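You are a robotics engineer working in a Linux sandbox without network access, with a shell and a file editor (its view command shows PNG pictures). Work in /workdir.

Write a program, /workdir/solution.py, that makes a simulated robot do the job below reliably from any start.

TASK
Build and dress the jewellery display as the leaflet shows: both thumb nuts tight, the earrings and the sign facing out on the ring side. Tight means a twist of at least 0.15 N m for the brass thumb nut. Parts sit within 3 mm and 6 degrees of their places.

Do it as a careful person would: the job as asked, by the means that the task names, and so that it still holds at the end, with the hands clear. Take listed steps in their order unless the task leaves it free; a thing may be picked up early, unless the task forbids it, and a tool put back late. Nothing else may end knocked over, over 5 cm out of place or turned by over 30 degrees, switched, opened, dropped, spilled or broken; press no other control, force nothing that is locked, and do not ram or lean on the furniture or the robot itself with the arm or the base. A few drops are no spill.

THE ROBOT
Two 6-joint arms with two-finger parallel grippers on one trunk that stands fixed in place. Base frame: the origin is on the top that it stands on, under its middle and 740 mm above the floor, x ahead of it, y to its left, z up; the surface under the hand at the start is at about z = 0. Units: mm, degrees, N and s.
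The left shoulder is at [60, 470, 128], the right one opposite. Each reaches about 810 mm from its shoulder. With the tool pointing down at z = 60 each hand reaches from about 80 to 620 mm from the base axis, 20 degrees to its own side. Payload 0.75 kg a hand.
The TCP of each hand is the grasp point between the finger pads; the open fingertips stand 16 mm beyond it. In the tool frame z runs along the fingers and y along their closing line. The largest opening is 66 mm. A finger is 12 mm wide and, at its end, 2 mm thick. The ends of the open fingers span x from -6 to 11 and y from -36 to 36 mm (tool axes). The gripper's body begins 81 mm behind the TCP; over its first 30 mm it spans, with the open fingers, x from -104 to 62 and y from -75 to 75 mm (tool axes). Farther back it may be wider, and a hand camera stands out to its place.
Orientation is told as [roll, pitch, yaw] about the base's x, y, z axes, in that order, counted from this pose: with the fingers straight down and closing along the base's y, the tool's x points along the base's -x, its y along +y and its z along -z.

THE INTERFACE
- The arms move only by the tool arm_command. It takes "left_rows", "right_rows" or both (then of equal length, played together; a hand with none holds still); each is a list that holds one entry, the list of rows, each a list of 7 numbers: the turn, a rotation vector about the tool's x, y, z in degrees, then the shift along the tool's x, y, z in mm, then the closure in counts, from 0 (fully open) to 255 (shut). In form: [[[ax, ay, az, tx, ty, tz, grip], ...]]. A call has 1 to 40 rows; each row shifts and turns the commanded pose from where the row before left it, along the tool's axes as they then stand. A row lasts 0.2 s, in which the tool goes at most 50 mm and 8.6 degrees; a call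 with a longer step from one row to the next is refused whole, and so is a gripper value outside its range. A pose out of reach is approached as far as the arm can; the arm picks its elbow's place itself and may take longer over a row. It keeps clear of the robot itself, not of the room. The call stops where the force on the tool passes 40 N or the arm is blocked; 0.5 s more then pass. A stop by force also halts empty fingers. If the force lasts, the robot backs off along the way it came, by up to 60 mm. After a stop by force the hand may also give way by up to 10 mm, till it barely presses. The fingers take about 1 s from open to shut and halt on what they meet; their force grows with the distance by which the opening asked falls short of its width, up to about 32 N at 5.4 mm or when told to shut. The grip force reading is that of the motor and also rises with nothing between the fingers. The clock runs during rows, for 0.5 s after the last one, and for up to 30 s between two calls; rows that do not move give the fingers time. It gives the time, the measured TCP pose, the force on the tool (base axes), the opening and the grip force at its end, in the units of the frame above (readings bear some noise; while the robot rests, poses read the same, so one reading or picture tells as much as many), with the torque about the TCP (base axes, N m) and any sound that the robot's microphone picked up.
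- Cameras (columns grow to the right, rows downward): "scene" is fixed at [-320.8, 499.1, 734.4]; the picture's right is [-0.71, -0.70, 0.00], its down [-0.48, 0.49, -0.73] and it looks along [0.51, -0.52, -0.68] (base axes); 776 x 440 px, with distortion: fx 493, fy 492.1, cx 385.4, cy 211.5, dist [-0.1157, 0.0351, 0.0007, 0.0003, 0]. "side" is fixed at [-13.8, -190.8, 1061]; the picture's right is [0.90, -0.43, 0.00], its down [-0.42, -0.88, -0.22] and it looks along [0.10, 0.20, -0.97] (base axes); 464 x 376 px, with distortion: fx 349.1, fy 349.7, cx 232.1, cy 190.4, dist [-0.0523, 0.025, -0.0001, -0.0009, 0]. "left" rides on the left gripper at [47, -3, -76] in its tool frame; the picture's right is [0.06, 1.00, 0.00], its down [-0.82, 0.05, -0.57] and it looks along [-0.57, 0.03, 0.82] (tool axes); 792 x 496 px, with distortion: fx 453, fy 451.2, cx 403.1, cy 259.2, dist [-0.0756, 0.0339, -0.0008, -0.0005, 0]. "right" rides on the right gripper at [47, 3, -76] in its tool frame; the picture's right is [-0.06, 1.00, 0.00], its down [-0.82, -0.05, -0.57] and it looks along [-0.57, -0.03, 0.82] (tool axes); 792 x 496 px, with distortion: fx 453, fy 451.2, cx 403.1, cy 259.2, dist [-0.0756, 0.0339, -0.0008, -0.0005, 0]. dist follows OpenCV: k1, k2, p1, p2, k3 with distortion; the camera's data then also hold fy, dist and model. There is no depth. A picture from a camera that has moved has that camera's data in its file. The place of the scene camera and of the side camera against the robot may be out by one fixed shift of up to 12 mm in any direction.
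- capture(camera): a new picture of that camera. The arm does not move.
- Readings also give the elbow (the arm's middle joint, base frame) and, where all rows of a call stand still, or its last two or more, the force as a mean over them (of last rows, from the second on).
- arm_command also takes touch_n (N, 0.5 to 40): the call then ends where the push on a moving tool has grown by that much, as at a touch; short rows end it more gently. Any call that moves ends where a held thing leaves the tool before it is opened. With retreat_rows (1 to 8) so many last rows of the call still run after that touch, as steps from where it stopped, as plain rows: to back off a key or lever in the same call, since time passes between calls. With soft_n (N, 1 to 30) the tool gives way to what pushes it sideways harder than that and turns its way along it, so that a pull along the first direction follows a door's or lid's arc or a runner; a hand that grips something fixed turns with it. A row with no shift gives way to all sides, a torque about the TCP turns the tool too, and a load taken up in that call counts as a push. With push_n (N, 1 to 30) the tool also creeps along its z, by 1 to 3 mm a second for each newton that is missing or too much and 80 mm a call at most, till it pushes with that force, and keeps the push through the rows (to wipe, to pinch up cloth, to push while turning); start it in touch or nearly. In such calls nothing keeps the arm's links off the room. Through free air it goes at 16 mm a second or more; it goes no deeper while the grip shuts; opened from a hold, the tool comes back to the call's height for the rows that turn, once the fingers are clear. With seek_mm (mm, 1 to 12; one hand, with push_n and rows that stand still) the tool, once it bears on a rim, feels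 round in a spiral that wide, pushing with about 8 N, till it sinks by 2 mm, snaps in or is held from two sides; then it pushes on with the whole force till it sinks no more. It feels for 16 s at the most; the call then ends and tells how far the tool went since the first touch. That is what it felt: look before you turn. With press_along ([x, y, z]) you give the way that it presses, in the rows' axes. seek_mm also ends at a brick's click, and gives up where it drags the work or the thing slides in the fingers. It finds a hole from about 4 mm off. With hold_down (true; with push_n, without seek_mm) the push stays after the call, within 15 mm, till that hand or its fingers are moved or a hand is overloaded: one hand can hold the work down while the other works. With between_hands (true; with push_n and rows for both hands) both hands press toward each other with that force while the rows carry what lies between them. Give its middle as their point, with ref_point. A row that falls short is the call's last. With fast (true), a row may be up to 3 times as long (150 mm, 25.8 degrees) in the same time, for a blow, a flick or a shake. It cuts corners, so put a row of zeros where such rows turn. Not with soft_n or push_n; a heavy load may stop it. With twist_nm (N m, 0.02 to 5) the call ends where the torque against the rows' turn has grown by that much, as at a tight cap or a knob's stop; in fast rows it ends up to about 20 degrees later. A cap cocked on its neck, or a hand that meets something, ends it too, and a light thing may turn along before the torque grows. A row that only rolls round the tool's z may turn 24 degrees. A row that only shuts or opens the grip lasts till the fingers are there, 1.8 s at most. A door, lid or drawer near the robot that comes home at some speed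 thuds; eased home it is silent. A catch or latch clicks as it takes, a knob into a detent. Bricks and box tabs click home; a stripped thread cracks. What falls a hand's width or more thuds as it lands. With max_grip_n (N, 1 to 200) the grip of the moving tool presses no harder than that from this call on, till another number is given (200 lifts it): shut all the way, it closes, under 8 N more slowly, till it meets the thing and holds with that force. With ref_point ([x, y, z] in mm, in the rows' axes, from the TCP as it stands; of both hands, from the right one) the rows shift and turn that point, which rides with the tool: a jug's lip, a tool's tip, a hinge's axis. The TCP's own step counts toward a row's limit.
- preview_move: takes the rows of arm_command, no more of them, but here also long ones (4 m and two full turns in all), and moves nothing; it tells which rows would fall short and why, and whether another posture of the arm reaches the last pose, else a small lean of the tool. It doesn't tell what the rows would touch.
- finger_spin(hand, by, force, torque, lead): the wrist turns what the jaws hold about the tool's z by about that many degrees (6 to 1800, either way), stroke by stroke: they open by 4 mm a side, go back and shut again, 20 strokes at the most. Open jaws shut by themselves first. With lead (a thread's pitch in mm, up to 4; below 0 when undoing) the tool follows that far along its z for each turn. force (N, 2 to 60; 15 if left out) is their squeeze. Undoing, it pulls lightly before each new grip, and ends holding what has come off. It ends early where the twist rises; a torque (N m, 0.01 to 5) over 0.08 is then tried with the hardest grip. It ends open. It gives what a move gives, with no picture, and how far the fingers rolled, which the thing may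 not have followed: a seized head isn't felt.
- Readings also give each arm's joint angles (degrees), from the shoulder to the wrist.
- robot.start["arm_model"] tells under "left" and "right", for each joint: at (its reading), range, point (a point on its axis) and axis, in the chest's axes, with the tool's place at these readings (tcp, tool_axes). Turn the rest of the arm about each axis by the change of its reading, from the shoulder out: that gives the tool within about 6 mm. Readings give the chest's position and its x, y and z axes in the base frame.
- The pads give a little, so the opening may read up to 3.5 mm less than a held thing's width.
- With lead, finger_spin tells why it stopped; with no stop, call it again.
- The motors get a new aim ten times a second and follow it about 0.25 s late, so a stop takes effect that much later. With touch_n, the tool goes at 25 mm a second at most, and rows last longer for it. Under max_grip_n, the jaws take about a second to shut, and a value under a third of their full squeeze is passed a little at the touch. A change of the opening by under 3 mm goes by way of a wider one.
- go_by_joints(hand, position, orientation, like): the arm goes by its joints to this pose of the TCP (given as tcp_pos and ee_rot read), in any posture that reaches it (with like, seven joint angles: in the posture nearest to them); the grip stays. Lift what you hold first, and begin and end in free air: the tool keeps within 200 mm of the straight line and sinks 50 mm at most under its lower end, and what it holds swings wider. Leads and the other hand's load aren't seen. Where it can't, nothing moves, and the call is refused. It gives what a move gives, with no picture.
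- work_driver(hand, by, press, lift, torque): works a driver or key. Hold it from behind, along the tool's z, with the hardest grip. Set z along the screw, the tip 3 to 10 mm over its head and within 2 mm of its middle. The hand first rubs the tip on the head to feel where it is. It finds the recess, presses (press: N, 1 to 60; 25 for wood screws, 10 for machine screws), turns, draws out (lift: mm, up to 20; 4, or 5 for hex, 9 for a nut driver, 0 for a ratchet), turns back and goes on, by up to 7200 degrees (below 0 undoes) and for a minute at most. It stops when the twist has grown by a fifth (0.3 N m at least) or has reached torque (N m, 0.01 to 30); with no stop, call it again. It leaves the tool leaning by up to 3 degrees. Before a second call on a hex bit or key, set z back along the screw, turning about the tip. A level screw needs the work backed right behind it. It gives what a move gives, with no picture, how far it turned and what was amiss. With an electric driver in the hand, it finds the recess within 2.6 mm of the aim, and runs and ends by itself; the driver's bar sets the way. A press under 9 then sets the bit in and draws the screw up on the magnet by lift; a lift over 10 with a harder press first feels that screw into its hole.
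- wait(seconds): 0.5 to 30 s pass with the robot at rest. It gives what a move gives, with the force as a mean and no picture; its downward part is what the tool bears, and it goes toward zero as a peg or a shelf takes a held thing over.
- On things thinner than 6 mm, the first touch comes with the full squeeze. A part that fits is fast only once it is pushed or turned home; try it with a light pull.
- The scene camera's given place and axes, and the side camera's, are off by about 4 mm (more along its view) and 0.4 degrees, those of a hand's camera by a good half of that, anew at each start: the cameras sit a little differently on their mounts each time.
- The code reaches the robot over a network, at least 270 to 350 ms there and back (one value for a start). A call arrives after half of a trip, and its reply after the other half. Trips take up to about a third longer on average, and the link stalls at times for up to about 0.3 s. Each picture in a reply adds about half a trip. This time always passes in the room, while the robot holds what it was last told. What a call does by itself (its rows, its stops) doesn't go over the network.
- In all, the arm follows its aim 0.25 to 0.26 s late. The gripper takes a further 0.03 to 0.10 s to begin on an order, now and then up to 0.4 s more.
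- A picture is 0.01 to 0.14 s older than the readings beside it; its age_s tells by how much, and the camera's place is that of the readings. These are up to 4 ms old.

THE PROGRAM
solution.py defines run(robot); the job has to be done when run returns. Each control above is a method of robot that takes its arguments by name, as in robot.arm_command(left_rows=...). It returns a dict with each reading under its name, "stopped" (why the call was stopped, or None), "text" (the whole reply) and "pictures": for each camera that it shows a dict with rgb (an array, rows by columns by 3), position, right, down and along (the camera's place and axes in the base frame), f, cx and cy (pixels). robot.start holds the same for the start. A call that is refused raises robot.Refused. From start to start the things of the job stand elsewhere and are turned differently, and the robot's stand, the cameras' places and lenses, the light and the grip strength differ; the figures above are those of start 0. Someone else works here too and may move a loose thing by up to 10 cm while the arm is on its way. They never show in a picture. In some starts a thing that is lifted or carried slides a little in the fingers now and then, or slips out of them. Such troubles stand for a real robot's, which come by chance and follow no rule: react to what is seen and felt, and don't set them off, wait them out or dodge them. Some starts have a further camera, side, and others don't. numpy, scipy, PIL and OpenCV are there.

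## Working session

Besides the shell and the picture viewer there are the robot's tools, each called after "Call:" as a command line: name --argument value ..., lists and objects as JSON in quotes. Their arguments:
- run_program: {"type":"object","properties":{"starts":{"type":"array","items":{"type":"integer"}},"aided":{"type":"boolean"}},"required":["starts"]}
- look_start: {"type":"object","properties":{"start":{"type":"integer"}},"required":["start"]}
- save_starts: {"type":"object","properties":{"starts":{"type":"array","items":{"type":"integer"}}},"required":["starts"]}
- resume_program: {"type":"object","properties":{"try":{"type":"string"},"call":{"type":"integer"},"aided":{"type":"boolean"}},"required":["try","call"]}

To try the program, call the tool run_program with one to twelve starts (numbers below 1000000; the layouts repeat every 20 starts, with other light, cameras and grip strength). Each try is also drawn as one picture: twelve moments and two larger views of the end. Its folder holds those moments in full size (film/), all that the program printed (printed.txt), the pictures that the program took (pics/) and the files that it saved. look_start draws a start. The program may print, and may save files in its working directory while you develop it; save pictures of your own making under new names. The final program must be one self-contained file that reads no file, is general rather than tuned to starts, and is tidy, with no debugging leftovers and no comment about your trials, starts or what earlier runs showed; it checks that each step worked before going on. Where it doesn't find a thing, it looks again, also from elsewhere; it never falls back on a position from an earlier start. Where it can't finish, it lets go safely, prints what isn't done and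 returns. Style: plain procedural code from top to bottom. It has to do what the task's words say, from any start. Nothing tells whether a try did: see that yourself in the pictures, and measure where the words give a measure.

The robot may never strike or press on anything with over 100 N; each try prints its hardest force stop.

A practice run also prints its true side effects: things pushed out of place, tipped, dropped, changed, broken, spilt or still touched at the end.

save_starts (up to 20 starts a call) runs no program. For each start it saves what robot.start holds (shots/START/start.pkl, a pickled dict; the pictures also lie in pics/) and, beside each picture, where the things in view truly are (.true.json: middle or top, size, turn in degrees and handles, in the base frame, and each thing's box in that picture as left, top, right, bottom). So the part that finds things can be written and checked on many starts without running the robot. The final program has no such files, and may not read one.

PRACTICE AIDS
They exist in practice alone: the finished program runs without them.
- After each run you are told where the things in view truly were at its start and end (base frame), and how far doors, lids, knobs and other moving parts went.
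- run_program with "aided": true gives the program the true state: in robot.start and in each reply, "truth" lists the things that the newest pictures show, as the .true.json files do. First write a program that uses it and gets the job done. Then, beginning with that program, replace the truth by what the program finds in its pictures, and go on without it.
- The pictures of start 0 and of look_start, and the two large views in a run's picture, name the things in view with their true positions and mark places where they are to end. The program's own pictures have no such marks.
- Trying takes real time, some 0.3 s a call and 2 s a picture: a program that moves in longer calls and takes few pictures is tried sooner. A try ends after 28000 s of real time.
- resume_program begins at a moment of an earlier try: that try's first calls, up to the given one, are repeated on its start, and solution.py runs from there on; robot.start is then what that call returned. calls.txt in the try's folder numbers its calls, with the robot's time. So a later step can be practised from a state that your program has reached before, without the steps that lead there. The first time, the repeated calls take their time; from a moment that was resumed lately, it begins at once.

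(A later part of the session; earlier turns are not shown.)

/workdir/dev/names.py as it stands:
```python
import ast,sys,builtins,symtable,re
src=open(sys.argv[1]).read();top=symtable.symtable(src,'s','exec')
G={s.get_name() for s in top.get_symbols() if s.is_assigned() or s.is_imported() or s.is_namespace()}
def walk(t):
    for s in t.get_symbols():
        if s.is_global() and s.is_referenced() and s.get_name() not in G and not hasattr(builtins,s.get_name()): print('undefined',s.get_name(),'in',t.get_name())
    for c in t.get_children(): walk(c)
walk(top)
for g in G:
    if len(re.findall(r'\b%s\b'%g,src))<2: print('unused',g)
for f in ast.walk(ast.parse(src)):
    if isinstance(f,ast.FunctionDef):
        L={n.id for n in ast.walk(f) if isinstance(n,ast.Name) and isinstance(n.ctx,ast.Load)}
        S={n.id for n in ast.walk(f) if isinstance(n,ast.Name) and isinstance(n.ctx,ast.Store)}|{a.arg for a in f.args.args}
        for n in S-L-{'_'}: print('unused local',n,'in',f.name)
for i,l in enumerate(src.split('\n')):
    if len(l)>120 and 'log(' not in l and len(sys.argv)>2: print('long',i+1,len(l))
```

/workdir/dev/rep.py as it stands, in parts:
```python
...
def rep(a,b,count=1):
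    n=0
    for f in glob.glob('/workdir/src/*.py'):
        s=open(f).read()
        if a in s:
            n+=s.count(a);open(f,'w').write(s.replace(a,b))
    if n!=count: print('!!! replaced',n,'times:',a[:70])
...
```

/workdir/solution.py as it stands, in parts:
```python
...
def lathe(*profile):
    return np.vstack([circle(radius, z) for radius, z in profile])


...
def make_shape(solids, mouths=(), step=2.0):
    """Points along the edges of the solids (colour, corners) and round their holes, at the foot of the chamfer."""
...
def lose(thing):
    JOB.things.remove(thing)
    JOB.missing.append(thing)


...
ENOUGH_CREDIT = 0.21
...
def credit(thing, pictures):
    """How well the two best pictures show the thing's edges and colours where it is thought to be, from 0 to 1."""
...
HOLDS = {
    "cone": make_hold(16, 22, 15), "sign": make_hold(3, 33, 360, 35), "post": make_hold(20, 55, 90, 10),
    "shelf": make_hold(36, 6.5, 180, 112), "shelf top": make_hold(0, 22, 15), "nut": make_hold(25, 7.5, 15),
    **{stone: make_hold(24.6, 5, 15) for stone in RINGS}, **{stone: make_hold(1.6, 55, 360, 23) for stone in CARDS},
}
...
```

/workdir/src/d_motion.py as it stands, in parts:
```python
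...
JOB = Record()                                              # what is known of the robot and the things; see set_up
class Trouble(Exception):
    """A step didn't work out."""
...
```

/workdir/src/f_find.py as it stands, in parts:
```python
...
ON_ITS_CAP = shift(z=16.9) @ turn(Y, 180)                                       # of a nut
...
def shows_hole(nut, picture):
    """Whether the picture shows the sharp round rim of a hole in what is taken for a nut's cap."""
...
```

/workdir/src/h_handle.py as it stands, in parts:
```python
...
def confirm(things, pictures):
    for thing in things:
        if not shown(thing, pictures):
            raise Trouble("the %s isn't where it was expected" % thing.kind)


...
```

```bash
cd /workdir; ls; ls src dev | head -150; cat dev/rep.py; cat final.sh; wc -l src/*
```

```text
__pycache__
all.txt
build.sh
crop.py
dev
final.sh
lay.py
mont.py
pics
resume.sh
runs
shots
solution.py
solution_038.py
solution_041.py
solution_046.py
src
src_025
src_038
src_041
src_046
start0
v
dev:
X.pkl
a1.py
a10.py
a11.py
a2.py
a3.py
a4.py
a5.py
a6.py
a7.py
a8.py
a9.py
basetop.npy
c1.py
c2.py
core.py
ct.py
d1.py
e1.py
e2.py
e3.py
e4.py
e5.py
f1.py
fake0.py
fin.py
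ih.py
jf.py
jf2.py
jf3.py
jl.py
kin.py
lg
lib0.py
m1.py
m2.py
mc1.txt
mc2.txt
mt.py
na.py
names.py
ov.py
pl.py
pl2.py
pl3.py
r1.py
rep.py
rows209.txt
s1.py
s2.py
sg.pkl
sh1.py
sh2.py
sights.pkl
sm
st.py
t1.py
t10.py
t11.py
t12.py
t13.py
t2.py
t20.py
t21.py
t22.py
t23.py
t24.py
t25.py
t26.py
t3.py
t4.py
t40.py
t41.py
t42.py
t43.py
t44.py
t45.py
t46.py
t47.py
t48.py
t5.py
t50.py
t51.py
t52.py
t53.py
t54.py
t55.py
t56.py
t57.py
t58.py
t59.py
t5b.py
t6.py
t60.py
t61.py
t62.py
t63.py
t64.py
t65.py
t66.py
t67.py
t68.py
t69.py
t7.py
t70.py
t71.py
t72.py
t73.py
t74.py
t75.py
t8.py
t80.py
t81.py
t82.py
t83.py
t84.py
t85.py
t86.py
t87.py
t88.py
t89.py
t9.py
tr.py
vis0.py
x1.py
x2.py
x20.py
x21.py
x22.py
x3.py
x30.py
x31.py
x32.py
x4.py
x5.py
x6.py
x7.py
x8.py

src:
a_geom.py
b_model.py
c_vision.py
d_motion.py
e_look.py
f_find.py
g_grips.py
h_handle.py
i_job.py
import glob
def rep(a,b,count=1):
    n=0
    for f in glob.glob('/workdir/src/*.py'):
        s=open(f).read()
        if a in s:
            n+=s.count(a);open(f,'w').write(s.replace(a,b))
    if n!=count: print('!!! replaced',n,'times:',a[:70])
def redef(src):
    import re
    for part in re.split(r'\n\n\n(?=def )',src.strip('\n')):
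        name=re.match(r'def (\w+)',part).group(1);n=0
        for f in glob.glob('/workdir/src/*.py'):
            s=open(f).read();m=re.search(r'^def %s\(.*?\n\n\n'%name,s,re.S|re.M)
            if m: n+=1;open(f,'w').write(s[:m.start()]+part+'\n\n\n'+s[m.end():])
        if n!=1: print('!!! redef',name,n)
#!/bin/bash
# final.sh: the finished program, without any development aid
cd /workdir; python - <<'PY'
import glob,re
s=''.join(open(f).read() for f in sorted(glob.glob('src/[a-i]_*.py')))
s=''.join(l for l in s.splitlines(True) if not re.match(r'\s*(if .*: )?(log|snapshot|log_truth)\(',l))
open('solution.py','w').write(s.rstrip('\n')+'\n')
PY
python -m py_compile solution.py; python dev/names.py solution.py long; wc solution.py
    89 src/a_geom.py
   119 src/b_model.py
   243 src/c_vision.py
   360 src/d_motion.py
   226 src/e_look.py
   238 src/f_find.py
   143 src/g_grips.py
   442 src/h_handle.py
   193 src/i_job.py
    72 src/y_dev.py
  2125 total
```

```bash
cd /workdir; grep -n "def sight_grip" -A62 src/*.py; grep -n "def recheck" -A45 src/*.py; grep -n "arm foot" -B1 -A2 src/*.py
```

```text
src/h_handle.py:49:def sight_grip(hand, part, grip):
src/h_handle.py-50-    """Look at a part, or for an edge-on card at its slot; give the tool pose at which this hand has that grip on it."""
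src/h_handle.py-51-    things = carriers(part) if part.kind in CARDS and part.on else [part, *carriers(part)]
src/h_handle.py-52-    pictures, to_hand = measure([hand], things)
src/h_handle.py-53-    confirm(things[:1], pictures)
src/h_handle.py-54-    if JOB.troubles and part.kind == "nut" and part.on is None and shows_hole(part, pictures[0]):
src/h_handle.py-55-        part.pose = part.pose @ ON_ITS_CAP
src/h_handle.py-56-        raise Trouble("the nut has fallen the wrong way up")
src/h_handle.py-57-    note_pose(hand, hand.reading)
src/h_handle.py-58-    return to_hand @ world(place_of(part)) @ grip
src/h_handle.py-59-
src/h_handle.py-60-
src/h_handle.py-61-def reach_for(part, way):
src/h_handle.py-62-    """Bring the open fingers round the part; give the tool pose that was aimed at."""
src/h_handle.py-63-    hand, grip = way.hand, way.turn @ way.grip
src/h_handle.py-64-    stand_back(other_hand(hand))
src/h_handle.py-65-    hand.closure = 0
src/h_handle.py-66-    travel_to(hand, world(way.seat) @ grip @ shift(z=-standoff(part)))
src/h_handle.py-67-    goal = sight_grip(hand, part, grip)
src/h_handle.py-68-    hand.closure = closure_for(way.opening)
src/h_handle.py-69-    settle(hand, within_reach(hand, goal @ shift(z=22 - standoff(part))), PADS, 2)
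src/h_handle.py-70-    glide(hand, goal, 40)
src/h_handle.py-71-    for attempt in range(3):
src/h_handle.py-72-        goal = sight_grip(hand, part, grip)
src/h_handle.py-73-        log("at grip", to_twist(inv(goal) @ hand.pose))
src/h_handle.py-74-        if attempt == 2 or np.abs(carry(hand.pose - goal, PADS)).max() < (3 if hand.force[2] > BEARING else 1.3):
src/h_handle.py-75-            return goal
src/h_handle.py-76-        settle(hand, goal, PADS, 1.0)
src/h_handle.py-77-
src/h_handle.py-78-
src/h_handle.py-79-def draw_away(part, way):
src/h_handle.py-80-    set_fingers(way.hand, closure_for(way.opening))
src/h_handle.py-81-    glide(way.hand, within_reach(way.hand, way.hand.pose @ shift(z=-standoff(part))), 50)
src/h_handle.py-82-    set_fingers(way.hand, 0)
src/h_handle.py-83-
src/h_handle.py-84-
src/h_handle.py-85-def pick_up(part, way):
src/h_handle.py-86-    hand, goal = way.hand, reach_for(part, way)
src/h_handle.py-87-    if hand.force[2] > BEARING:
src/h_handle.py-88-        relax(hand, 0)
src/h_handle.py-89-    set_fingers(hand, 255)
src/h_handle.py-90-    log("gripped", part.name, hand.width, DEV.reply[hand.name + "_gripper_force"])
src/h_handle.py-91-    if not -3.5 < hand.width - HOLDS[part.kind].width < 2:
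src/h_handle.py-92-        set_fingers(hand, closure_for(way.opening))
src/h_handle.py-93-        raise Trouble("the fingers didn't close on the %s as they should" % part.kind)
src/h_handle.py-94-    hand.held, hand.taken = part, way
src/h_handle.py-95-    part.on, part.pose = hand.pinch, inv(world(hand.pinch)) @ goal @ inv(way.grip)
src/h_handle.py-96-    square_to_pads(hand)
src/h_handle.py-97-    glide(hand, shift(z=way.seat.depth + 8) @ hand.pose, 20)
src/h_handle.py-98-    glide(hand, within_reach(hand, shift(z=20) @ hand.pose), 50)
src/h_handle.py-99-    log("lifted", hand.width)
src/h_handle.py-100-
src/h_handle.py-101-
src/h_handle.py-102-def bring_watcher(holder, part, postures):
src/h_handle.py-103-    """Bring the free hand to where its camera best sees the part and the base or rack; give the hands that look."""
src/h_handle.py-104-    hand, place = other_hand(holder), world(part)[:3, 3]
src/h_handle.py-105-    board = min((one for one in JOB.things if one.kind in ("base", "rack")), key=lambda one: gaps_to(one, [place])[0])
src/h_handle.py-106-    for near in np.array([130, 230, 330]) + 0.9 * part.shape.radius:
src/h_handle.py-107-        options = viewpoints(hand, [place], (near, near + 130), (35, 75), 12000, postures)[:80]
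src/h_handle.py-108-        if len(options) > 15:
src/h_handle.py-109-            break
src/h_handle.py-110-    scores = []
src/h_handle.py-111-    for joints in options:
src/f_find.py:204:def recheck(pictures):
src/f_find.py-205-    """Follow the things on the table to where the pictures show them; the parts that they don't show are missing."""
src/f_find.py-206-    for thing in [one for one in JOB.things if one.on is None and one.kind in ("base", "rack", *HOLDS)]:
src/f_find.py-207-        if thing.shape.radius > 80:             # shifted lengthways, a long thing would still half match its old place
src/f_find.py-208-            sweep(thing, pictures, spun(thing.pose, range(-42, 43, 6)), 110, 10, others_than(thing))
src/f_find.py-209-            home_in(thing, pictures)
src/f_find.py-210-        match([thing], pictures)
src/f_find.py-211-        log("recheck", thing.name, to_twist(world(thing)))
src/f_find.py-212-        if thing.kind in HOLDS and credit(thing, pictures) < ENOUGH_CREDIT:
src/f_find.py-213-            lose(thing)
src/f_find.py-214-
src/f_find.py-215-
src/f_find.py-216-def take_stock():
src/f_find.py-217-    """Survey the table till all things are found, where they were or elsewhere. A lost part may lie on the base."""
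src/f_find.py-218-    pictures = survey(TABLE_SPOTS)
src/f_find.py-219-    find_leaflet(pictures)
src/f_find.py-220-    recheck(pictures)
src/f_find.py-221-    base_spots = carry(JOB.base.pose, list(product(range(-125, 126, 25), range(-50, 51, 25), [BASE_TOP + 10])))
src/f_find.py-222-    for attempt, spots in enumerate([TABLE_SPOTS, TABLE_SPOTS, RIM_SPOTS, TABLE_SPOTS]):
src/f_find.py-223-        pictures += survey(spots) if attempt else []
src/f_find.py-224-        for thing in list(JOB.missing):
src/f_find.py-225-            if search(thing, pictures, spots) or thing.pose is not None and search(thing, pictures, base_spots):
src/f_find.py-226-                JOB.missing.remove(thing)
src/f_find.py-227-                JOB.things.append(thing)
src/f_find.py-228-                if thing.kind == "rack":
src/f_find.py-229-                    fill_rack(thing, pictures)
src/f_find.py-230-        if not JOB.missing:
src/f_find.py-231-            break
src/f_find.py-232-    else:
src/f_find.py-233-        raise Trouble("not found: " + ", ".join(thing.kind for thing in JOB.missing))
src/f_find.py-234-    for nut in [thing for thing in JOB.things if JOB.troubles and thing.kind == "nut" and thing.on is None]:
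src/f_find.py-235-        find_stance(nut, pictures)
src/f_find.py-236-    snapshot("found", pictures)
src/f_find.py-237-
src/f_find.py-238-
src/b_model.py-108-    "pole": make_shape([("black", lathe((56, 0), (56, 110))), ("black", lathe((30, 110), (30, 700)))], step=100),
src/b_model.py:109:    "arm foot": make_shape([("black", lathe((105, 0), (105, 14))), ("black", lathe((75, 14), (75, 150)))], step=100),
src/b_model.py-110-    "gripper": make_shape([("black", block((-30, 22), (-75, 75), (-100, -76))),
src/b_model.py-111-                           ("black", block((-113, 0), (-22, 22), (-137, -93))),
--
src/e_look.py-218-    JOB.things = [make_thing("pole", "pole", np.eye(4))]
src/e_look.py:219:    JOB.things += [make_thing(h.name + " foot", "arm foot", shift(*h.shoulder[:2])) for h in JOB.hands]
src/e_look.py-220-    JOB.base = make_thing("base", "base", shift(360))       # the search for it begins straight ahead
src/e_look.py-221-    JOB.leaflet = make_thing("leaflet", "leaflet", None)
```

```bash
cd /workdir; cp -r src src_049; python - <<'PY'
import sys; sys.path.insert(0,'dev')
from rep import *
rep('''    confirm(things[:1], pictures)
    if JOB.troubles and part.kind == "nut" and part.on is None and shows_hole(part, pictures[0]):
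        part.pose = part.pose @ ON_ITS_CAP
        raise Trouble("the nut has fallen the wrong way up")
''','''    if JOB.troubles and part.kind == "nut" and part.on is None and shows_hole(part, pictures[0]):
        part.pose = part.pose @ ON_ITS_CAP
        raise Trouble("the nut has fallen the wrong way up")
    confirm(things[:1], pictures)
''')
PY
cat src/f_find.py; sed -n 1,119p src/b_model.py
```

```text
# ---------------------------------------------------------------------------
# Finding the parts
# ---------------------------------------------------------------------------

# How unsure the twist is of a thing on the table, of a card in its slot, of a hand, and of what it holds.
ON_TABLE = [4, 4, 0.1, 0.05, 0.05, 4]
IN_SLOT = [0.5, 0.5, 0.1, 1.5, 0.1, 0.5]
OF_HAND = [1.2, 1.2, 1.2, 0.25, 0.25, 0.25]
IN_HAND = [2.5, 0.4, 2.5, 0.7, 4, 0.7]
FLAT_IN_HAND = [2.5, 0.02, 2.5, 0.1, 4, 0.1]
IN_SEAT = [0.4, 0.4, 0.2, 0.2, 0.2, 0.2]
JUST_SET = [1, 1, 3, 2, 2, 2]

LOOSE_KINDS = ["rack", "shelf", "post", "post", "cone", "cone", "cone", "nut", "nut"] + RINGS
LEANS = shift(z=5) @ turn(X, np.array([0.0, -5.5, 5.5])) @ shift(z=-5)          # of a card in its slot
LYING = {"cone": shift(-20, 0, 15.2) @ turn(Y, 102), "post": shift(-50, 0, 10) @ turn(Y, 90),
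         "nut": shift(-8.4, 0, 12.5) @ turn(Y, 90)}
ON_ITS_CAP = shift(z=16.9) @ turn(Y, 180)                                       # of a nut
EARRING_SPOTS = list(product((-13.5, -8.5, 8.5, 13.5), [-4.5], (23, 26, 29)))
ENOUGH_CREDIT = 0.21


def resting_poses(thing):
    """The ways in which a thing may rest on the table. One that was found before may have toppled since."""
    angles = {"shelf": range(0, 180, 6), "rack": range(0, 180, 10), "post": range(0, 90, 30)}.get(thing.kind, [0])
    if thing.kind in LYING and thing.pose is not None:
        return np.concatenate([turn(Z, angles), turn(Z, range(0, 360, 15)) @ LYING[thing.kind]])
    return turn(Z, angles)


def search_step(thing):
    return 10 if thing.shape.radius > 80 else 4 if thing.shape.radius > 25 else 3


def square_to_pads(hand):
    """A held part lies flat between the pads: it can only have slid along them or swung about the pinch."""
    part, grip = hand.held, hand.taken.grip
    slide = to_twist(inv(PINCH) @ hand.pinch.pose @ part.pose @ grip @ PINCH) * [1, 0, 1, 0, 1, 0]
    hand.pinch.pose, part.pose = PINCH, from_twist(slide) @ inv(grip @ PINCH)


def freedom(thing):
    """The node that a fit may move to match the thing, and how far. A seated thing is first put in its place."""
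    for hand in JOB.hands:
        if thing is hand.held:
            square_to_pads(hand)
            return hand.pinch, FLAT_IN_HAND if thing.kind in CARDS else IN_HAND
    if thing.on is None:
        return thing, (np.reshape(ON_TABLE, (2, 3)) @ thing.pose[:3, :3] ** 2).ravel()
    thing.pose = np.eye(4)
    return thing, IN_SLOT if thing.kind in JOB.slots else IN_SEAT


def match(things, pictures, hands=(), loose=None):
    """Fit the things to the pictures, along with the hands on which these ride."""
    free = [(node, JUST_SET if node is loose else spread) for node, spread in map(freedom, things)]
    for thing, (node, _) in zip(things, free):
        if thing.kind in CARDS and node is thing and thing.on:
            sweep(thing, pictures, LEANS, 0, 1)
    fit(things, pictures, free + [(hand, OF_HAND) for hand in hands], (24, 12, 6, 3) if hands else (14, 7, 3))


def others_than(thing):
    return [other for other in JOB.things if not rides_on(other, thing)]


def lookalikes(thing):
    """Poses that are hard to tell from each other: the shelf slid lengthways, a lying post end for end."""
    if thing.kind == "shelf":
        return list(thing.pose @ shift(np.arange(-42, 43, 3)))
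    if thing.kind == "post" and toppled(thing):
        return [thing.pose, thing.pose @ shift(z=POST_BODY) @ turn(X, 180)]
    return []


def home_in(thing, pictures):
    step = search_step(thing)
    sweep(thing, pictures, spun(thing.pose, [-3, -1, 1, 3]), 6 * step, step / 3, others_than(thing))
    match([thing], pictures)
    if lookalikes(thing):
        sweep(thing, pictures, lookalikes(thing), 1, 1)
        match([thing], pictures)


def credit(thing, pictures):
    """How well the two best pictures show the thing's edges and colours where it is thought to be, from 0 to 1."""
    scores, hollow = [0.0], []
    ground = list(COLOURS).index("walnut" if footing(thing)[0, 2] > BASE_TOP else "table")
    for picture in pictures:
        if edge_candidates(thing, picture, 3).share > 0.4:
            seen = make_thing(thing.name, thing.kind, world(thing))
            fit([seen], [picture], [(seen, OF_HAND)], (6, 3))
            scores.append(support(seen, [picture])[0] * contrast_scores(seen, [picture], np.zeros((1, 3)), 1.6)[0])
            middle = to_pixels(picture, carry(seen.pose, [[seen.shape.middle]]))[0]
            glare = sample(picture.rgb, middle).max() > 240
            hollow.append(sample(colour_map(picture, ground), middle)[0, 0] > 128 and not glare)
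    log("credit", thing.name, world(thing)[:2, 3], sorted(scores), np.mean(hollow) if hollow else -1)
    if not hollow or (np.mean(hollow) > 0.3) != (thing.kind in RINGS):
        return 0.0
    return np.mean(sorted(scores)[-2:])


def search(thing, pictures, spots):
    """Put the thing at its likeliest place among the spots, away from the other things; tell if it is there."""
    poses, step, votes = resting_poses(thing), search_step(thing), np.zeros(len(spots))
    for picture in pictures:
        pixels, seen = to_pixels(picture, spots[None])
        nearby = cv2.dilate(colour_map(picture, thing.shape.colour[0]), np.ones((51, 51), np.uint8))
        votes += (seen * sample(blind_map(picture), pixels) * ((sample(nearby, pixels) > 128) - 0.4))[0]
    tiles = np.unique(np.round(spots[votes > 0, :2] / (14 * step)), axis=0) * 14 * step
    guesses = [make_thing(thing.name, thing.kind, None) for _ in tiles]
    for guess, tile in zip(guesses, tiles):
        guess.score = sweep(guess, pictures, shift(*tile, spots[0, 2] - 10) @ poses, 7 * step, step, JOB.things)
    for guess in sorted(guesses, key=lambda one: -one.score)[:8]:
        home_in(guess, pictures)
        room = min(gaps_to(other, footing(guess))[0] for other in JOB.things)
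        if room > 5 and credit(guess, pictures) > ENOUGH_CREDIT:
            thing.pose, thing.on = guess.pose, None
            return True
    return False


def first_pictures():
    pictures = [make_picture(data, table_tint(data["rgb"]), camera_pose(data))
                for data in JOB.robot.start["pictures"].values()]
    for picture in pictures:
        picture.screens = JOB.hands[0].body + JOB.hands[1].body
    return pictures


def find_leaflet(pictures):
    """Search the far half of the table for the leaflet's stand, which the arms must keep clear of."""
    sweep(JOB.leaflet, pictures, [shift(530, 0)], 180, 8)
    fit([JOB.leaflet], pictures, [(JOB.leaflet, [10, 10, 0.1, 0.1, 0.1, 2])], (24, 10, 3))
    log("leaflet", to_twist(JOB.leaflet.pose))


def fill_rack(rack, pictures):
    """Tell which way the rack faces. The cards in it get their true names when their earrings are looked at."""
    fillings = [[make_thing(kind, kind, LEANS[int(kind in CARDS)], make_seat(rack, way @ shift(*slot, 8), 10))
                 for kind, slot in zip(["sign"] + CARDS, RACK_SLOTS)] for way in turn(Z, [0, 180])]
    scores = [sum(contrast_scores(card, pictures, np.zeros((1, 3)), 1.6)[0] for card in cards) for cards in fillings]
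    log("rack", scores)
    sign, *cards = fillings[np.argmax(scores)]
    JOB.things += [sign, *cards]
    JOB.slots = {"sign": [sign.on], **{card.kind: [card.on for card in cards] for card in cards}}


def earrings_in_view(card, picture):
    """The pixels of some spots on a card's earrings, and how squarely the picture shows each (0 if not at all)."""
    spots, eye = carry(world(card), EARRING_SPOTS), world(picture)[:3, 3]
    pixels, seen = to_pixels(picture, spots)
    for other in picture.screens:
        if other is not card:
            seen &= ~hidden_by(other, eye, spots, 1.5)
    return pixels, seen * ((spots - eye) @ world(card)[:3, 1] / norm(spots - eye, axis=1)).clip(min=0)


def stones_of(cards, pictures):
    """The stone of each card, by the colour of its earrings; None if the pictures leave a doubt."""
    votes = np.zeros((len(cards), len(CARDS)))
    for (row, card), picture in product(zip(votes, cards), pictures):
        pixels, weights = earrings_in_view(card, picture)
        row += [sample(colour_map(picture, list(COLOURS).index(stone)), pixels[None])[0] @ weights / 255
                for stone in CARDS]
    *_, (second, _), (best, order) = sorted((votes[:, order].trace(), order) for order in permutations(range(3)))
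    log("stones", votes.ravel(), best - second)
    return [CARDS[k] for k in order] if best - second > 1.5 else None


def exactness(thing, picture):
    """How exactly the thing's outline can be laid on the picture's edges, from 0 to 1."""
    seen = make_thing(thing.name, thing.kind, thing.pose)
    fit([seen], [picture], [(seen, OF_HAND)], (6, 3))
    edges = edge_candidates(seen, picture, 3)
    exact = (edges.weights * np.exp(-(edges.offsets / 0.8) ** 2)).max(1)
    return exact @ (edges.length * edges.outline) / (edges.length @ edges.outline + 10)


def find_stance(nut, pictures):
    """Tell by its outline whether a nut stands or lies. Which end has the hole shows only from close by."""
    pictures = [picture for picture in pictures if edge_candidates(nut, picture, 3).share > 0.4]
    stances = [np.eye(4), ON_ITS_CAP, *turn(Z, range(0, 360, 15)) @ LYING["nut"]]
    guesses = [make_thing(nut.name, nut.kind, pose) for pose in shift(*footing(nut)[0] - [0, 0, 7]) @ stances]
    for guess in guesses:
        match([guess], pictures)
    pose = max(guesses, key=lambda guess: sum(exactness(guess, picture) for picture in pictures)).pose
    nut.pose = pose if pose[:3, 2] @ (nut.pose[:3, 2] + [0, 0, 0.5]) > -0.1 else pose @ ON_ITS_CAP


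def shows_hole(nut, picture):
    """Whether the picture shows the sharp round rim of a hole in what is taken for a nut's cap."""
    sight, line = carry(inv(world(nut)), [world(picture)[:3, 3]])[0], np.linspace(-8, 8, 81)
    cap = carry(world(nut), np.stack(np.broadcast_arrays(line, line[:, None], 16.9), -1))
    image = np.log(sample(picture.rgb, to_pixels(picture, cap)[0]) + np.float32(10))
    image = cv2.GaussianBlur(image, (0, 0), 0.8) - cv2.GaussianBlur(image, (0, 0), 2)
    rims = np.array([circle(radius, 0, x, y) for radius, x, y in product((17.5, 19.5), range(28, 53), range(28, 53))])
    across, along = (norm(sample(image, rims + step) - sample(image, rims - step), axis=2) ** 2
                     for step in (circle(1, 0), np.roll(circle(1, 0), 8, 0)))
    log("hole", sight[2] / norm(sight), (across / (across + 4 * along + 1e-4)).mean(1).max())
    return sight[2] > 0.5 * norm(sight) and (across / (across + 4 * along + 1e-4)).mean(1).max() > 0.64


def recheck(pictures):
    """Follow the things on the table to where the pictures show them; the parts that they don't show are missing."""
    for thing in [one for one in JOB.things if one.on is None and one.kind in ("base", "rack", *HOLDS)]:
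        if thing.shape.radius > 80:             # shifted lengthways, a long thing would still half match its old place
            sweep(thing, pictures, spun(thing.pose, range(-42, 43, 6)), 110, 10, others_than(thing))
            home_in(thing, pictures)
        match([thing], pictures)
        log("recheck", thing.name, to_twist(world(thing)))
        if thing.kind in HOLDS and credit(thing, pictures) < ENOUGH_CREDIT:
            lose(thing)


def take_stock():
    """Survey the table till all things are found, where they were or elsewhere. A lost part may lie on the base."""
    pictures = survey(TABLE_SPOTS)
    find_leaflet(pictures)
    recheck(pictures)
    base_spots = carry(JOB.base.pose, list(product(range(-125, 126, 25), range(-50, 51, 25), [BASE_TOP + 10])))
    for attempt, spots in enumerate([TABLE_SPOTS, TABLE_SPOTS, RIM_SPOTS, TABLE_SPOTS]):
        pictures += survey(spots) if attempt else []
        for thing in list(JOB.missing):
            if search(thing, pictures, spots) or thing.pose is not None and search(thing, pictures, base_spots):
                JOB.missing.remove(thing)
                JOB.things.append(thing)
                if thing.kind == "rack":
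                    fill_rack(thing, pictures)
        if not JOB.missing:
            break
    else:
        raise Trouble("not found: " + ", ".join(thing.kind for thing in JOB.missing))
    for nut in [thing for thing in JOB.things if JOB.troubles and thing.kind == "nut" and thing.on is None]:
        find_stance(nut, pictures)
    snapshot("found", pictures)


# ---------------------------------------------------------------------------
# Shapes: each is a set of convex solids, with its origin under its middle
# ---------------------------------------------------------------------------

# Colours as they differ from the table's: the ranges of hue, of saturation and of log brightness.
COLOURS = {
    "table": (-180, 180, 0.0, 0.05, -1.0, 1.0),
    "walnut": (-45, -15, 0.08, 1.2, -4.0, -0.6),
    "beech": (-58, -51, 0.34, 0.58, -1.6, 0.4),
    "white": (-56, -40, 0.14, 0.28, -2.3, 1.0),
    "brass": (-80, -65, 0.38, 1.5, -1.8, 0.5),
    "kraft": (-48, -43, 0.48, 0.9, -1.6, -0.4),
    "black": (-180, 180, 0.0, 0.3, -5.0, -1.25),
    "jade": (-160, -112, 0.25, 2.0, -2.5, 0.2),
    "amber": (-85, -52, 0.25, 3.0, -2.0, 0.6),
    "amethyst": (15, 85, 0.2, 2.0, -3.0, 0.0),
    "turquoise": (168, 200, 0.3, 2.0, -2.0, 0.2),
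    "carnelian": (-28, 0, 0.55, 2.5, -3.0, -0.3),
    "lapis": (92, 125, 0.35, 2.0, -3.0, -0.2),
}


def block(xs, ys, zs):
    return np.array(list(product(xs, ys, zs)), float)


def circle(radius, z, x=0.0, y=0.0):
    angles = np.arange(32) * np.pi / 16
    radius = radius * 1.002
    return np.c_[x + radius * np.cos(angles), y + radius * np.sin(angles), np.full(32, z)]


def lathe(*profile):
    return np.vstack([circle(radius, z) for radius, z in profile])


def oblong(length, width, z, x=0.0, y=0.0):
    return np.array([[x + i * length / 2, y + j * width / 2, z] for i, j in ((1, -1), (1, 1), (-1, 1), (-1, -1))])


def make_shape(solids, mouths=(), step=2.0):
    """Points along the edges of the solids (colour, corners) and round their holes, at the foot of the chamfer."""
    edges, hulls, boxes = [], [], []
    for colour, corners in solids:
        hull = ConvexHull(corners)
        hulls.append(np.unique(hull.equations.round(4), axis=0))
        boxes.append((corners.min(0), corners.max(0)))
        for face, neighbours in enumerate(hull.neighbors):
            for k, other in enumerate(neighbours):
                one, two = hull.equations[face, :3], hull.equations[other, :3]
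                if face < other and one @ two < 0.9999:
                    a, b = corners[np.delete(hull.simplices[face], k)]
                    edges.append((a, b, (one, two), one + two, 0.25 * (one + two), one @ two < 0.5, colour))
    up = np.array([0.0, 0.0, 1.0])
    for loop in mouths:
        for a, b in zip(loop, np.roll(loop, -1, 0)):
            inward = np.cross(up, b - a) / norm(b - a)
            edges.append((a, b, (up + inward, up + inward), inward, 1.6 * up, True, solids[0][0]))
    rows = []
    for a, b, faces, outward, proud, sharp, colour in edges:
        count = max(1, round(norm(b - a) / step))
        rows += [(a + (b - a) * (k + 0.5) / count, (b - a) / count, faces, outward, proud,
                  sharp, list(COLOURS).index(colour)) for k in range(count)]
    points, along, faces, outward, proud, sharp, colour = map(np.array, zip(*rows))
    low, high = points.min(0), points.max(0)
    return Record(points=points, along=along, faces=faces, outward=outward, probes=points + proud, sharp=sharp,
                  colour=colour, hulls=hulls, boxes=np.array(boxes), middle=(low + high) / 2,
                  radius=norm(high - low) / 2, corners=np.vstack([corners for _, corners in solids]))


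def finger_shape(side):
    """One finger, with y counted from its tip's inner face."""
    wedge = np.array([[8.4, 0, 16], [-1.3, 0, 16], [8.4, 2.35, 16], [-1.3, 2.35, 16],
                      [16.7, 4.15, -25], [-16.2, 4.15, -25], [16.7, 19.6, -25], [-16.2, 19.6, -25]])
    knuckle = np.array([[x, y, z] for y in (5, 27) for x, z in
                        ((14, -22), (23, -33), (28, -44), (28, -75), (-31, -75), (-31, -38), (-25, -22))], float)
    return [make_shape([("black", corners * [1, side, 1])]) for corners in (wedge, knuckle)]


BASE_TOP = 26.0
HOLES = [(-100, -34), (-45, -34), (10, -34)]
SIGN_SLOT = (82, -34)
SOCKETS = [(-112, 36), (112, 36)]
CARD_SLOTS = [-56, 0, 56]
POST_BODY, NUT_START = 95.0, 117.0             # heights on a post: its shoulder, and a nut as it starts
RINGS = ["jade", "amber", "amethyst"]           # from left to right, as the leaflet shows them
CARDS = ["turquoise", "carnelian", "lapis"]
RACK_SLOTS = [(37, 35), (37, -35), (-48, 35), (-48, -35)]       # the first is the sign's
EAR_DROP = lathe((1.8, -9.6), (5.1, -7), (7, -2.5), (7, 2.5), (5.1, 7), (1.8, 9.6))[::4] * [1, 0.3, 1]

SHAPES = {
    "base": make_shape([("walnut", block((-135, 135), (-62, 62), (3, BASE_TOP)))],
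                       [circle(13.3, 24.7, *at) for at in HOLES] + [oblong(70.8, 3.6, 24.8, *SIGN_SLOT)]
                       + [oblong(20.6, 20.6, 24.7, *at) for at in SOCKETS], step=4),
    "shelf": make_shape([("walnut", block((-130, 130), (-18, 18), (0, 16)))],
                        [circle(3.7, 14.7, x) for x, _ in SOCKETS] + [oblong(47, 2.4, 14.7, x) for x in CARD_SLOTS],
                        step=3),
    "cone": make_shape([("beech", lathe((13, 0), (13, 12))),
                        ("white", lathe((7.9, 12), (7.9, 36), (4.5, 52), (2, 54.6)))]),
    "post": make_shape([("beech", block((-10, 10), (-10, 10), (0, POST_BODY))),
                        ("brass", lathe((3, POST_BODY), (3, 117.8), (1.9, 119)))], step=2.5),
    "nut": make_shape([("brass", lathe((11.05, 0), (12.5, 3.7), (12.5, 13.8), (10.3, 16.8))),
                       ("brass", lathe((10.3, 16.8), (10.5, 16.9)))]),
    "sign": make_shape([("black", block((-35, 35), (-1.5, 1.5), (0, 46)))]),
    "rack": make_shape([("beech", block((-82, 82), (-52, 52), (0, 18)))], step=4),
    "leaflet": make_shape([("white", np.array([[x, y, z] for y in (-210, 210)
                                               for x, z in ((0, 0), (155, 240), (185, 0))], float))], step=6),
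    "pole": make_shape([("black", lathe((56, 0), (56, 110))), ("black", lathe((30, 110), (30, 700)))], step=100),
    "arm foot": make_shape([("black", lathe((105, 0), (105, 14))), ("black", lathe((75, 14), (75, 150)))], step=100),
    "gripper": make_shape([("black", block((-30, 22), (-75, 75), (-100, -76))),
                           ("black", block((-113, 0), (-22, 22), (-137, -93))),
                           ("black", block((-35, 35), (-40, 40), (-220, -100)))], step=20),
    **{stone: make_shape([(stone, lathe((11.4, 0), (12.3, 2.5), (12.3, 6.5), (11.4, 9)))], [circle(9.4, 8.8)])
       for stone in RINGS},
    **{stone: make_shape([("kraft", block((-23, 23), (-0.8, 0.8), (0, 66)))]
                         + [(stone, EAR_DROP + [x, -2.8, 26.2]) for x in (-11, 11)]) for stone in CARDS},
}
```

```bash
cd /workdir; diff -r src_046 src | head -400
```

```text
diff -r src_046/f_find.py src/f_find.py
16c16,18
< LYING = {"cone": shift(-20, 0, 15.2) @ turn(Y, 102), "post": shift(-50, 0, 10) @ turn(Y, 90)}
---
> LYING = {"cone": shift(-20, 0, 15.2) @ turn(Y, 102), "post": shift(-50, 0, 10) @ turn(Y, 90),
>          "nut": shift(-8.4, 0, 12.5) @ turn(Y, 90)}
> ON_ITS_CAP = shift(z=16.9) @ turn(Y, 180)                                       # of a nut
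168a171,203
> def exactness(thing, picture):
>     """How exactly the thing's outline can be laid on the picture's edges, from 0 to 1."""
>     seen = make_thing(thing.name, thing.kind, thing.pose)
>     fit([seen], [picture], [(seen, OF_HAND)], (6, 3))
>     edges = edge_candidates(seen, picture, 3)
>     exact = (edges.weights * np.exp(-(edges.offsets / 0.8) ** 2)).max(1)
>     return exact @ (edges.length * edges.outline) / (edges.length @ edges.outline + 10)
> 
> 
> def find_stance(nut, pictures):
>     """Tell by its outline whether a nut stands or lies. Which end has the hole shows only from close by."""
>     pictures = [picture for picture in pictures if edge_candidates(nut, picture, 3).share > 0.4]
>     stances = [np.eye(4), ON_ITS_CAP, *turn(Z, range(0, 360, 15)) @ LYING["nut"]]
>     guesses = [make_thing(nut.name, nut.kind, pose) for pose in shift(*footing(nut)[0] - [0, 0, 7]) @ stances]
>     for guess in guesses:
>         match([guess], pictures)
>     pose = max(guesses, key=lambda guess: sum(exactness(guess, picture) for picture in pictures)).pose
>     nut.pose = pose if pose[:3, 2] @ (nut.pose[:3, 2] + [0, 0, 0.5]) > -0.1 else pose @ ON_ITS_CAP
> 
> 
> def shows_hole(nut, picture):
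>     """Whether the picture shows the sharp round rim of a hole in what is taken for a nut's cap."""
>     sight, line = carry(inv(world(nut)), [world(picture)[:3, 3]])[0], np.linspace(-8, 8, 81)
>     cap = carry(world(nut), np.stack(np.broadcast_arrays(line, line[:, None], 16.9), -1))
>     image = np.log(sample(picture.rgb, to_pixels(picture, cap)[0]) + np.float32(10))
>     image = cv2.GaussianBlur(image, (0, 0), 0.8) - cv2.GaussianBlur(image, (0, 0), 2)
>     rims = np.array([circle(radius, 0, x, y) for radius, x, y in product((17.5, 19.5), range(28, 53), range(28, 53))])
>     across, along = (norm(sample(image, rims + step) - sample(image, rims - step), axis=2) ** 2
>                      for step in (circle(1, 0), np.roll(circle(1, 0), 8, 0)))
>     log("hole", sight[2] / norm(sight), (across / (across + 4 * along + 1e-4)).mean(1).max())
>     return sight[2] > 0.5 * norm(sight) and (across / (across + 4 * along + 1e-4)).mean(1).max() > 0.64
> 
> 
195d229
<         snapshot("found", pictures)
197,198c231,236
<             return
<     raise Trouble("not found: " + ", ".join(thing.kind for thing in JOB.missing))
---
>             break
>     else:
>         raise Trouble("not found: " + ", ".join(thing.kind for thing in JOB.missing))
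>     for nut in [thing for thing in JOB.things if JOB.troubles and thing.kind == "nut" and thing.on is None]:
>         find_stance(nut, pictures)
>     snapshot("found", pictures)
diff -r src_046/g_grips.py src/g_grips.py
50a51,52
>     if poses[:, 2, 2].min() > -0.4:
>         return way
68,69c70,71
< def ways_at(part, seat):
<     tilts = range(30, 103, 6) if toppled(part) else range(-48, 49, 3 if part.kind == "sign" else 6)
---
> def ways_at(part, seat, tilts=None):
>     tilts = tilts or (range(30, 103, 6) if toppled(part) else range(-48, 49, 3 if part.kind == "sign" else 6))
88a91,99
> def open_spots(part, stance):
>     """Seats on the table with room around them for a part in that stance; the handiest come first."""
>     ends = np.linspace(*part.shape.corners[[0, -1]] * [0, 0, 1] if toppled(part) else HOLDS[part.kind].ends, 7)
>     poses = shift(*TABLE_SPOTS[:, :2].T) @ stance
>     room = np.min([gaps_to(thing, carry(poses, ends)).min(1) for thing in JOB.things if thing is not part], 0)
>     costs = norm(TABLE_SPOTS[:, :2] - [220, 0], axis=1) - 4 * room.clip(max=70)
>     return [make_seat(None, poses[k], 0) for k in np.argsort(costs) if room[k] > 40]
> 
> 
95d105
<     ends = np.linspace(*part.shape.corners[[0, -1]] * [0, 0, 1] if toppled(part) else HOLDS[part.kind].ends, 7)
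97,100c107
<     poses = shift(*TABLE_SPOTS[:, :2].T) @ stance
<     room = np.min([gaps_to(thing, carry(poses, ends)).min(1) for thing in JOB.things if thing is not part], 0)
<     costs = norm(TABLE_SPOTS[:, :2] - [220, 0], axis=1) - 4 * room.clip(max=70)
<     return [make_seat(None, poses[k], 0) for k in np.argsort(costs) if room[k] > 40][:24:3]
---
>     return open_spots(part, stance)[:24:3]
117a125,141
> 
> 
> def plan_righting(nut):
>     """The easiest moves, well clear of the trunk, that stand a nut on the table. Each can give it a quarter turn."""
>     lying = turn(Z, JOB.random.uniform(0, 360, len(TABLE_SPOTS))) @ LYING["nut"]
>     goals, on_side, on_cap = ([seat for seat in open_spots(nut, stance) if seat.pose[0, 3] > 120][:most:step]
>                               for stance, most, step in ((np.eye(4), 96, 12), (lying, 96, 4), (ON_ITS_CAP, 9, 3)))
>     seats = [place_of(nut), *goals, *on_side, *on_cap]
>     ways = [ways_at(nut, seat, range(-180, 180, 6)) for seat in seats]
>     costs, previous = dijkstra([[cost_of([best_move(takings, leavings)]) for leavings in ways] for takings in ways],
>                                indices=0, return_predecessors=True)
>     moves, stop = [], 1 + costs[1:1 + len(goals)].argmin()
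>     while previous[stop] >= 0:
>         moves.insert(0, best_move(ways[previous[stop]], ways[stop]))
>         stop = previous[stop]
>     log("righting", [(a.hand.name, round(a.cost), round(b.cost), round(180 - lean(a.grip)), round(lean(b.seat.pose)), b.seat.pose[:2, 3].round().tolist()) for a, b in moves].__repr__())
>     return moves
diff -r src_046/h_handle.py src/h_handle.py
12a13,17
> def belied(thing, pictures):
>     """Whether one of the pictures has a free view of the thing's place and shows nothing like it there."""
>     return any(borne < 0.15 and share > 0.6 for borne, share in (support(thing, [picture]) for picture in pictures))
> 
> 
47a53,55
>     if JOB.troubles and part.kind == "nut" and part.on is None and shows_hole(part, pictures[0]):
>         part.pose = part.pose @ ON_ITS_CAP
>         raise Trouble("the nut has fallen the wrong way up")
238c246
<     return shown(part, pictures, 0.5) and upright and norm([x, y, max(height, 0)]) < 4.5
---
>     return shown(part, pictures, 0.5) and not belied(part, pictures) and upright and norm([x, y, max(height, 0)]) < 4.5
248c256
<     if not shown(part, pictures):
---
>     if not shown(part, pictures) or part.kind == "nut" and belied(part, pictures):
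diff -r src_046/i_job.py src/i_job.py
52,56c52,55
<         if askew and kind == "nut":             # it would stay tipped between the pads; on the table it rights itself
<             taking, leaving = move_aside(askew[0], stations(askew[0]))
<             if taking.cost + leaving.cost < np.inf:
<                 pick_up(askew[0], taking)
<                 set_down(askew[0], leaving)
---
>         for nut in [part for part in parts if kind == "nut" and (part in askew or toppled(part))]:
>             for taking, leaving in plan_righting(nut):
>                 pick_up(nut, taking)
>                 set_down(nut, leaving)
```

```bash
cd /workdir; python - <<'PY'
import sys; sys.path.insert(0,'dev')
from rep import *
rep('''        if thing.kind in HOLDS and credit(thing, pictures) < ENOUGH_CREDIT:
            lose(thing)
''','''        enough = ENOUGH_CREDIT / 2 if thing.kind == "nut" else ENOUGH_CREDIT        # brass mirrors the table
        if thing.kind in HOLDS and credit(thing, pictures) < enough:
            lose(thing)
''')
rep('''    "arm foot": make_shape([("black", lathe((105, 0), (105, 14))), ("black", lathe((75, 14), (75, 150)))], step=100),
''','''    "arm foot": make_shape([("black", lathe((105, 0), (105, 14))), ("black", lathe((75, 14), (75, 100))),
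                            ("black", lathe((100, 100), (100, 180)))], step=100),
''')
PY
./final.sh; grep -nE "log\(|snapshot|DEV|truth|open\(" solution.py; cp solution.py solution_050.py; cp -r src src_050
```

```text
unused local row in stones_of
 2007 12092 98109 solution.py
215:    logs = np.log(rgb + 4.0)
373:        best = np.argmax(np.log(total) @ worth - 0.5 * (guesses ** 2).sum(1))
574:    """What the motors read in that posture; with the arm nearly stretched, this differs much from the truth."""
1223:    image = np.log(sample(picture.rgb, to_pixels(picture, cap)[0]) + np.float32(10))
```

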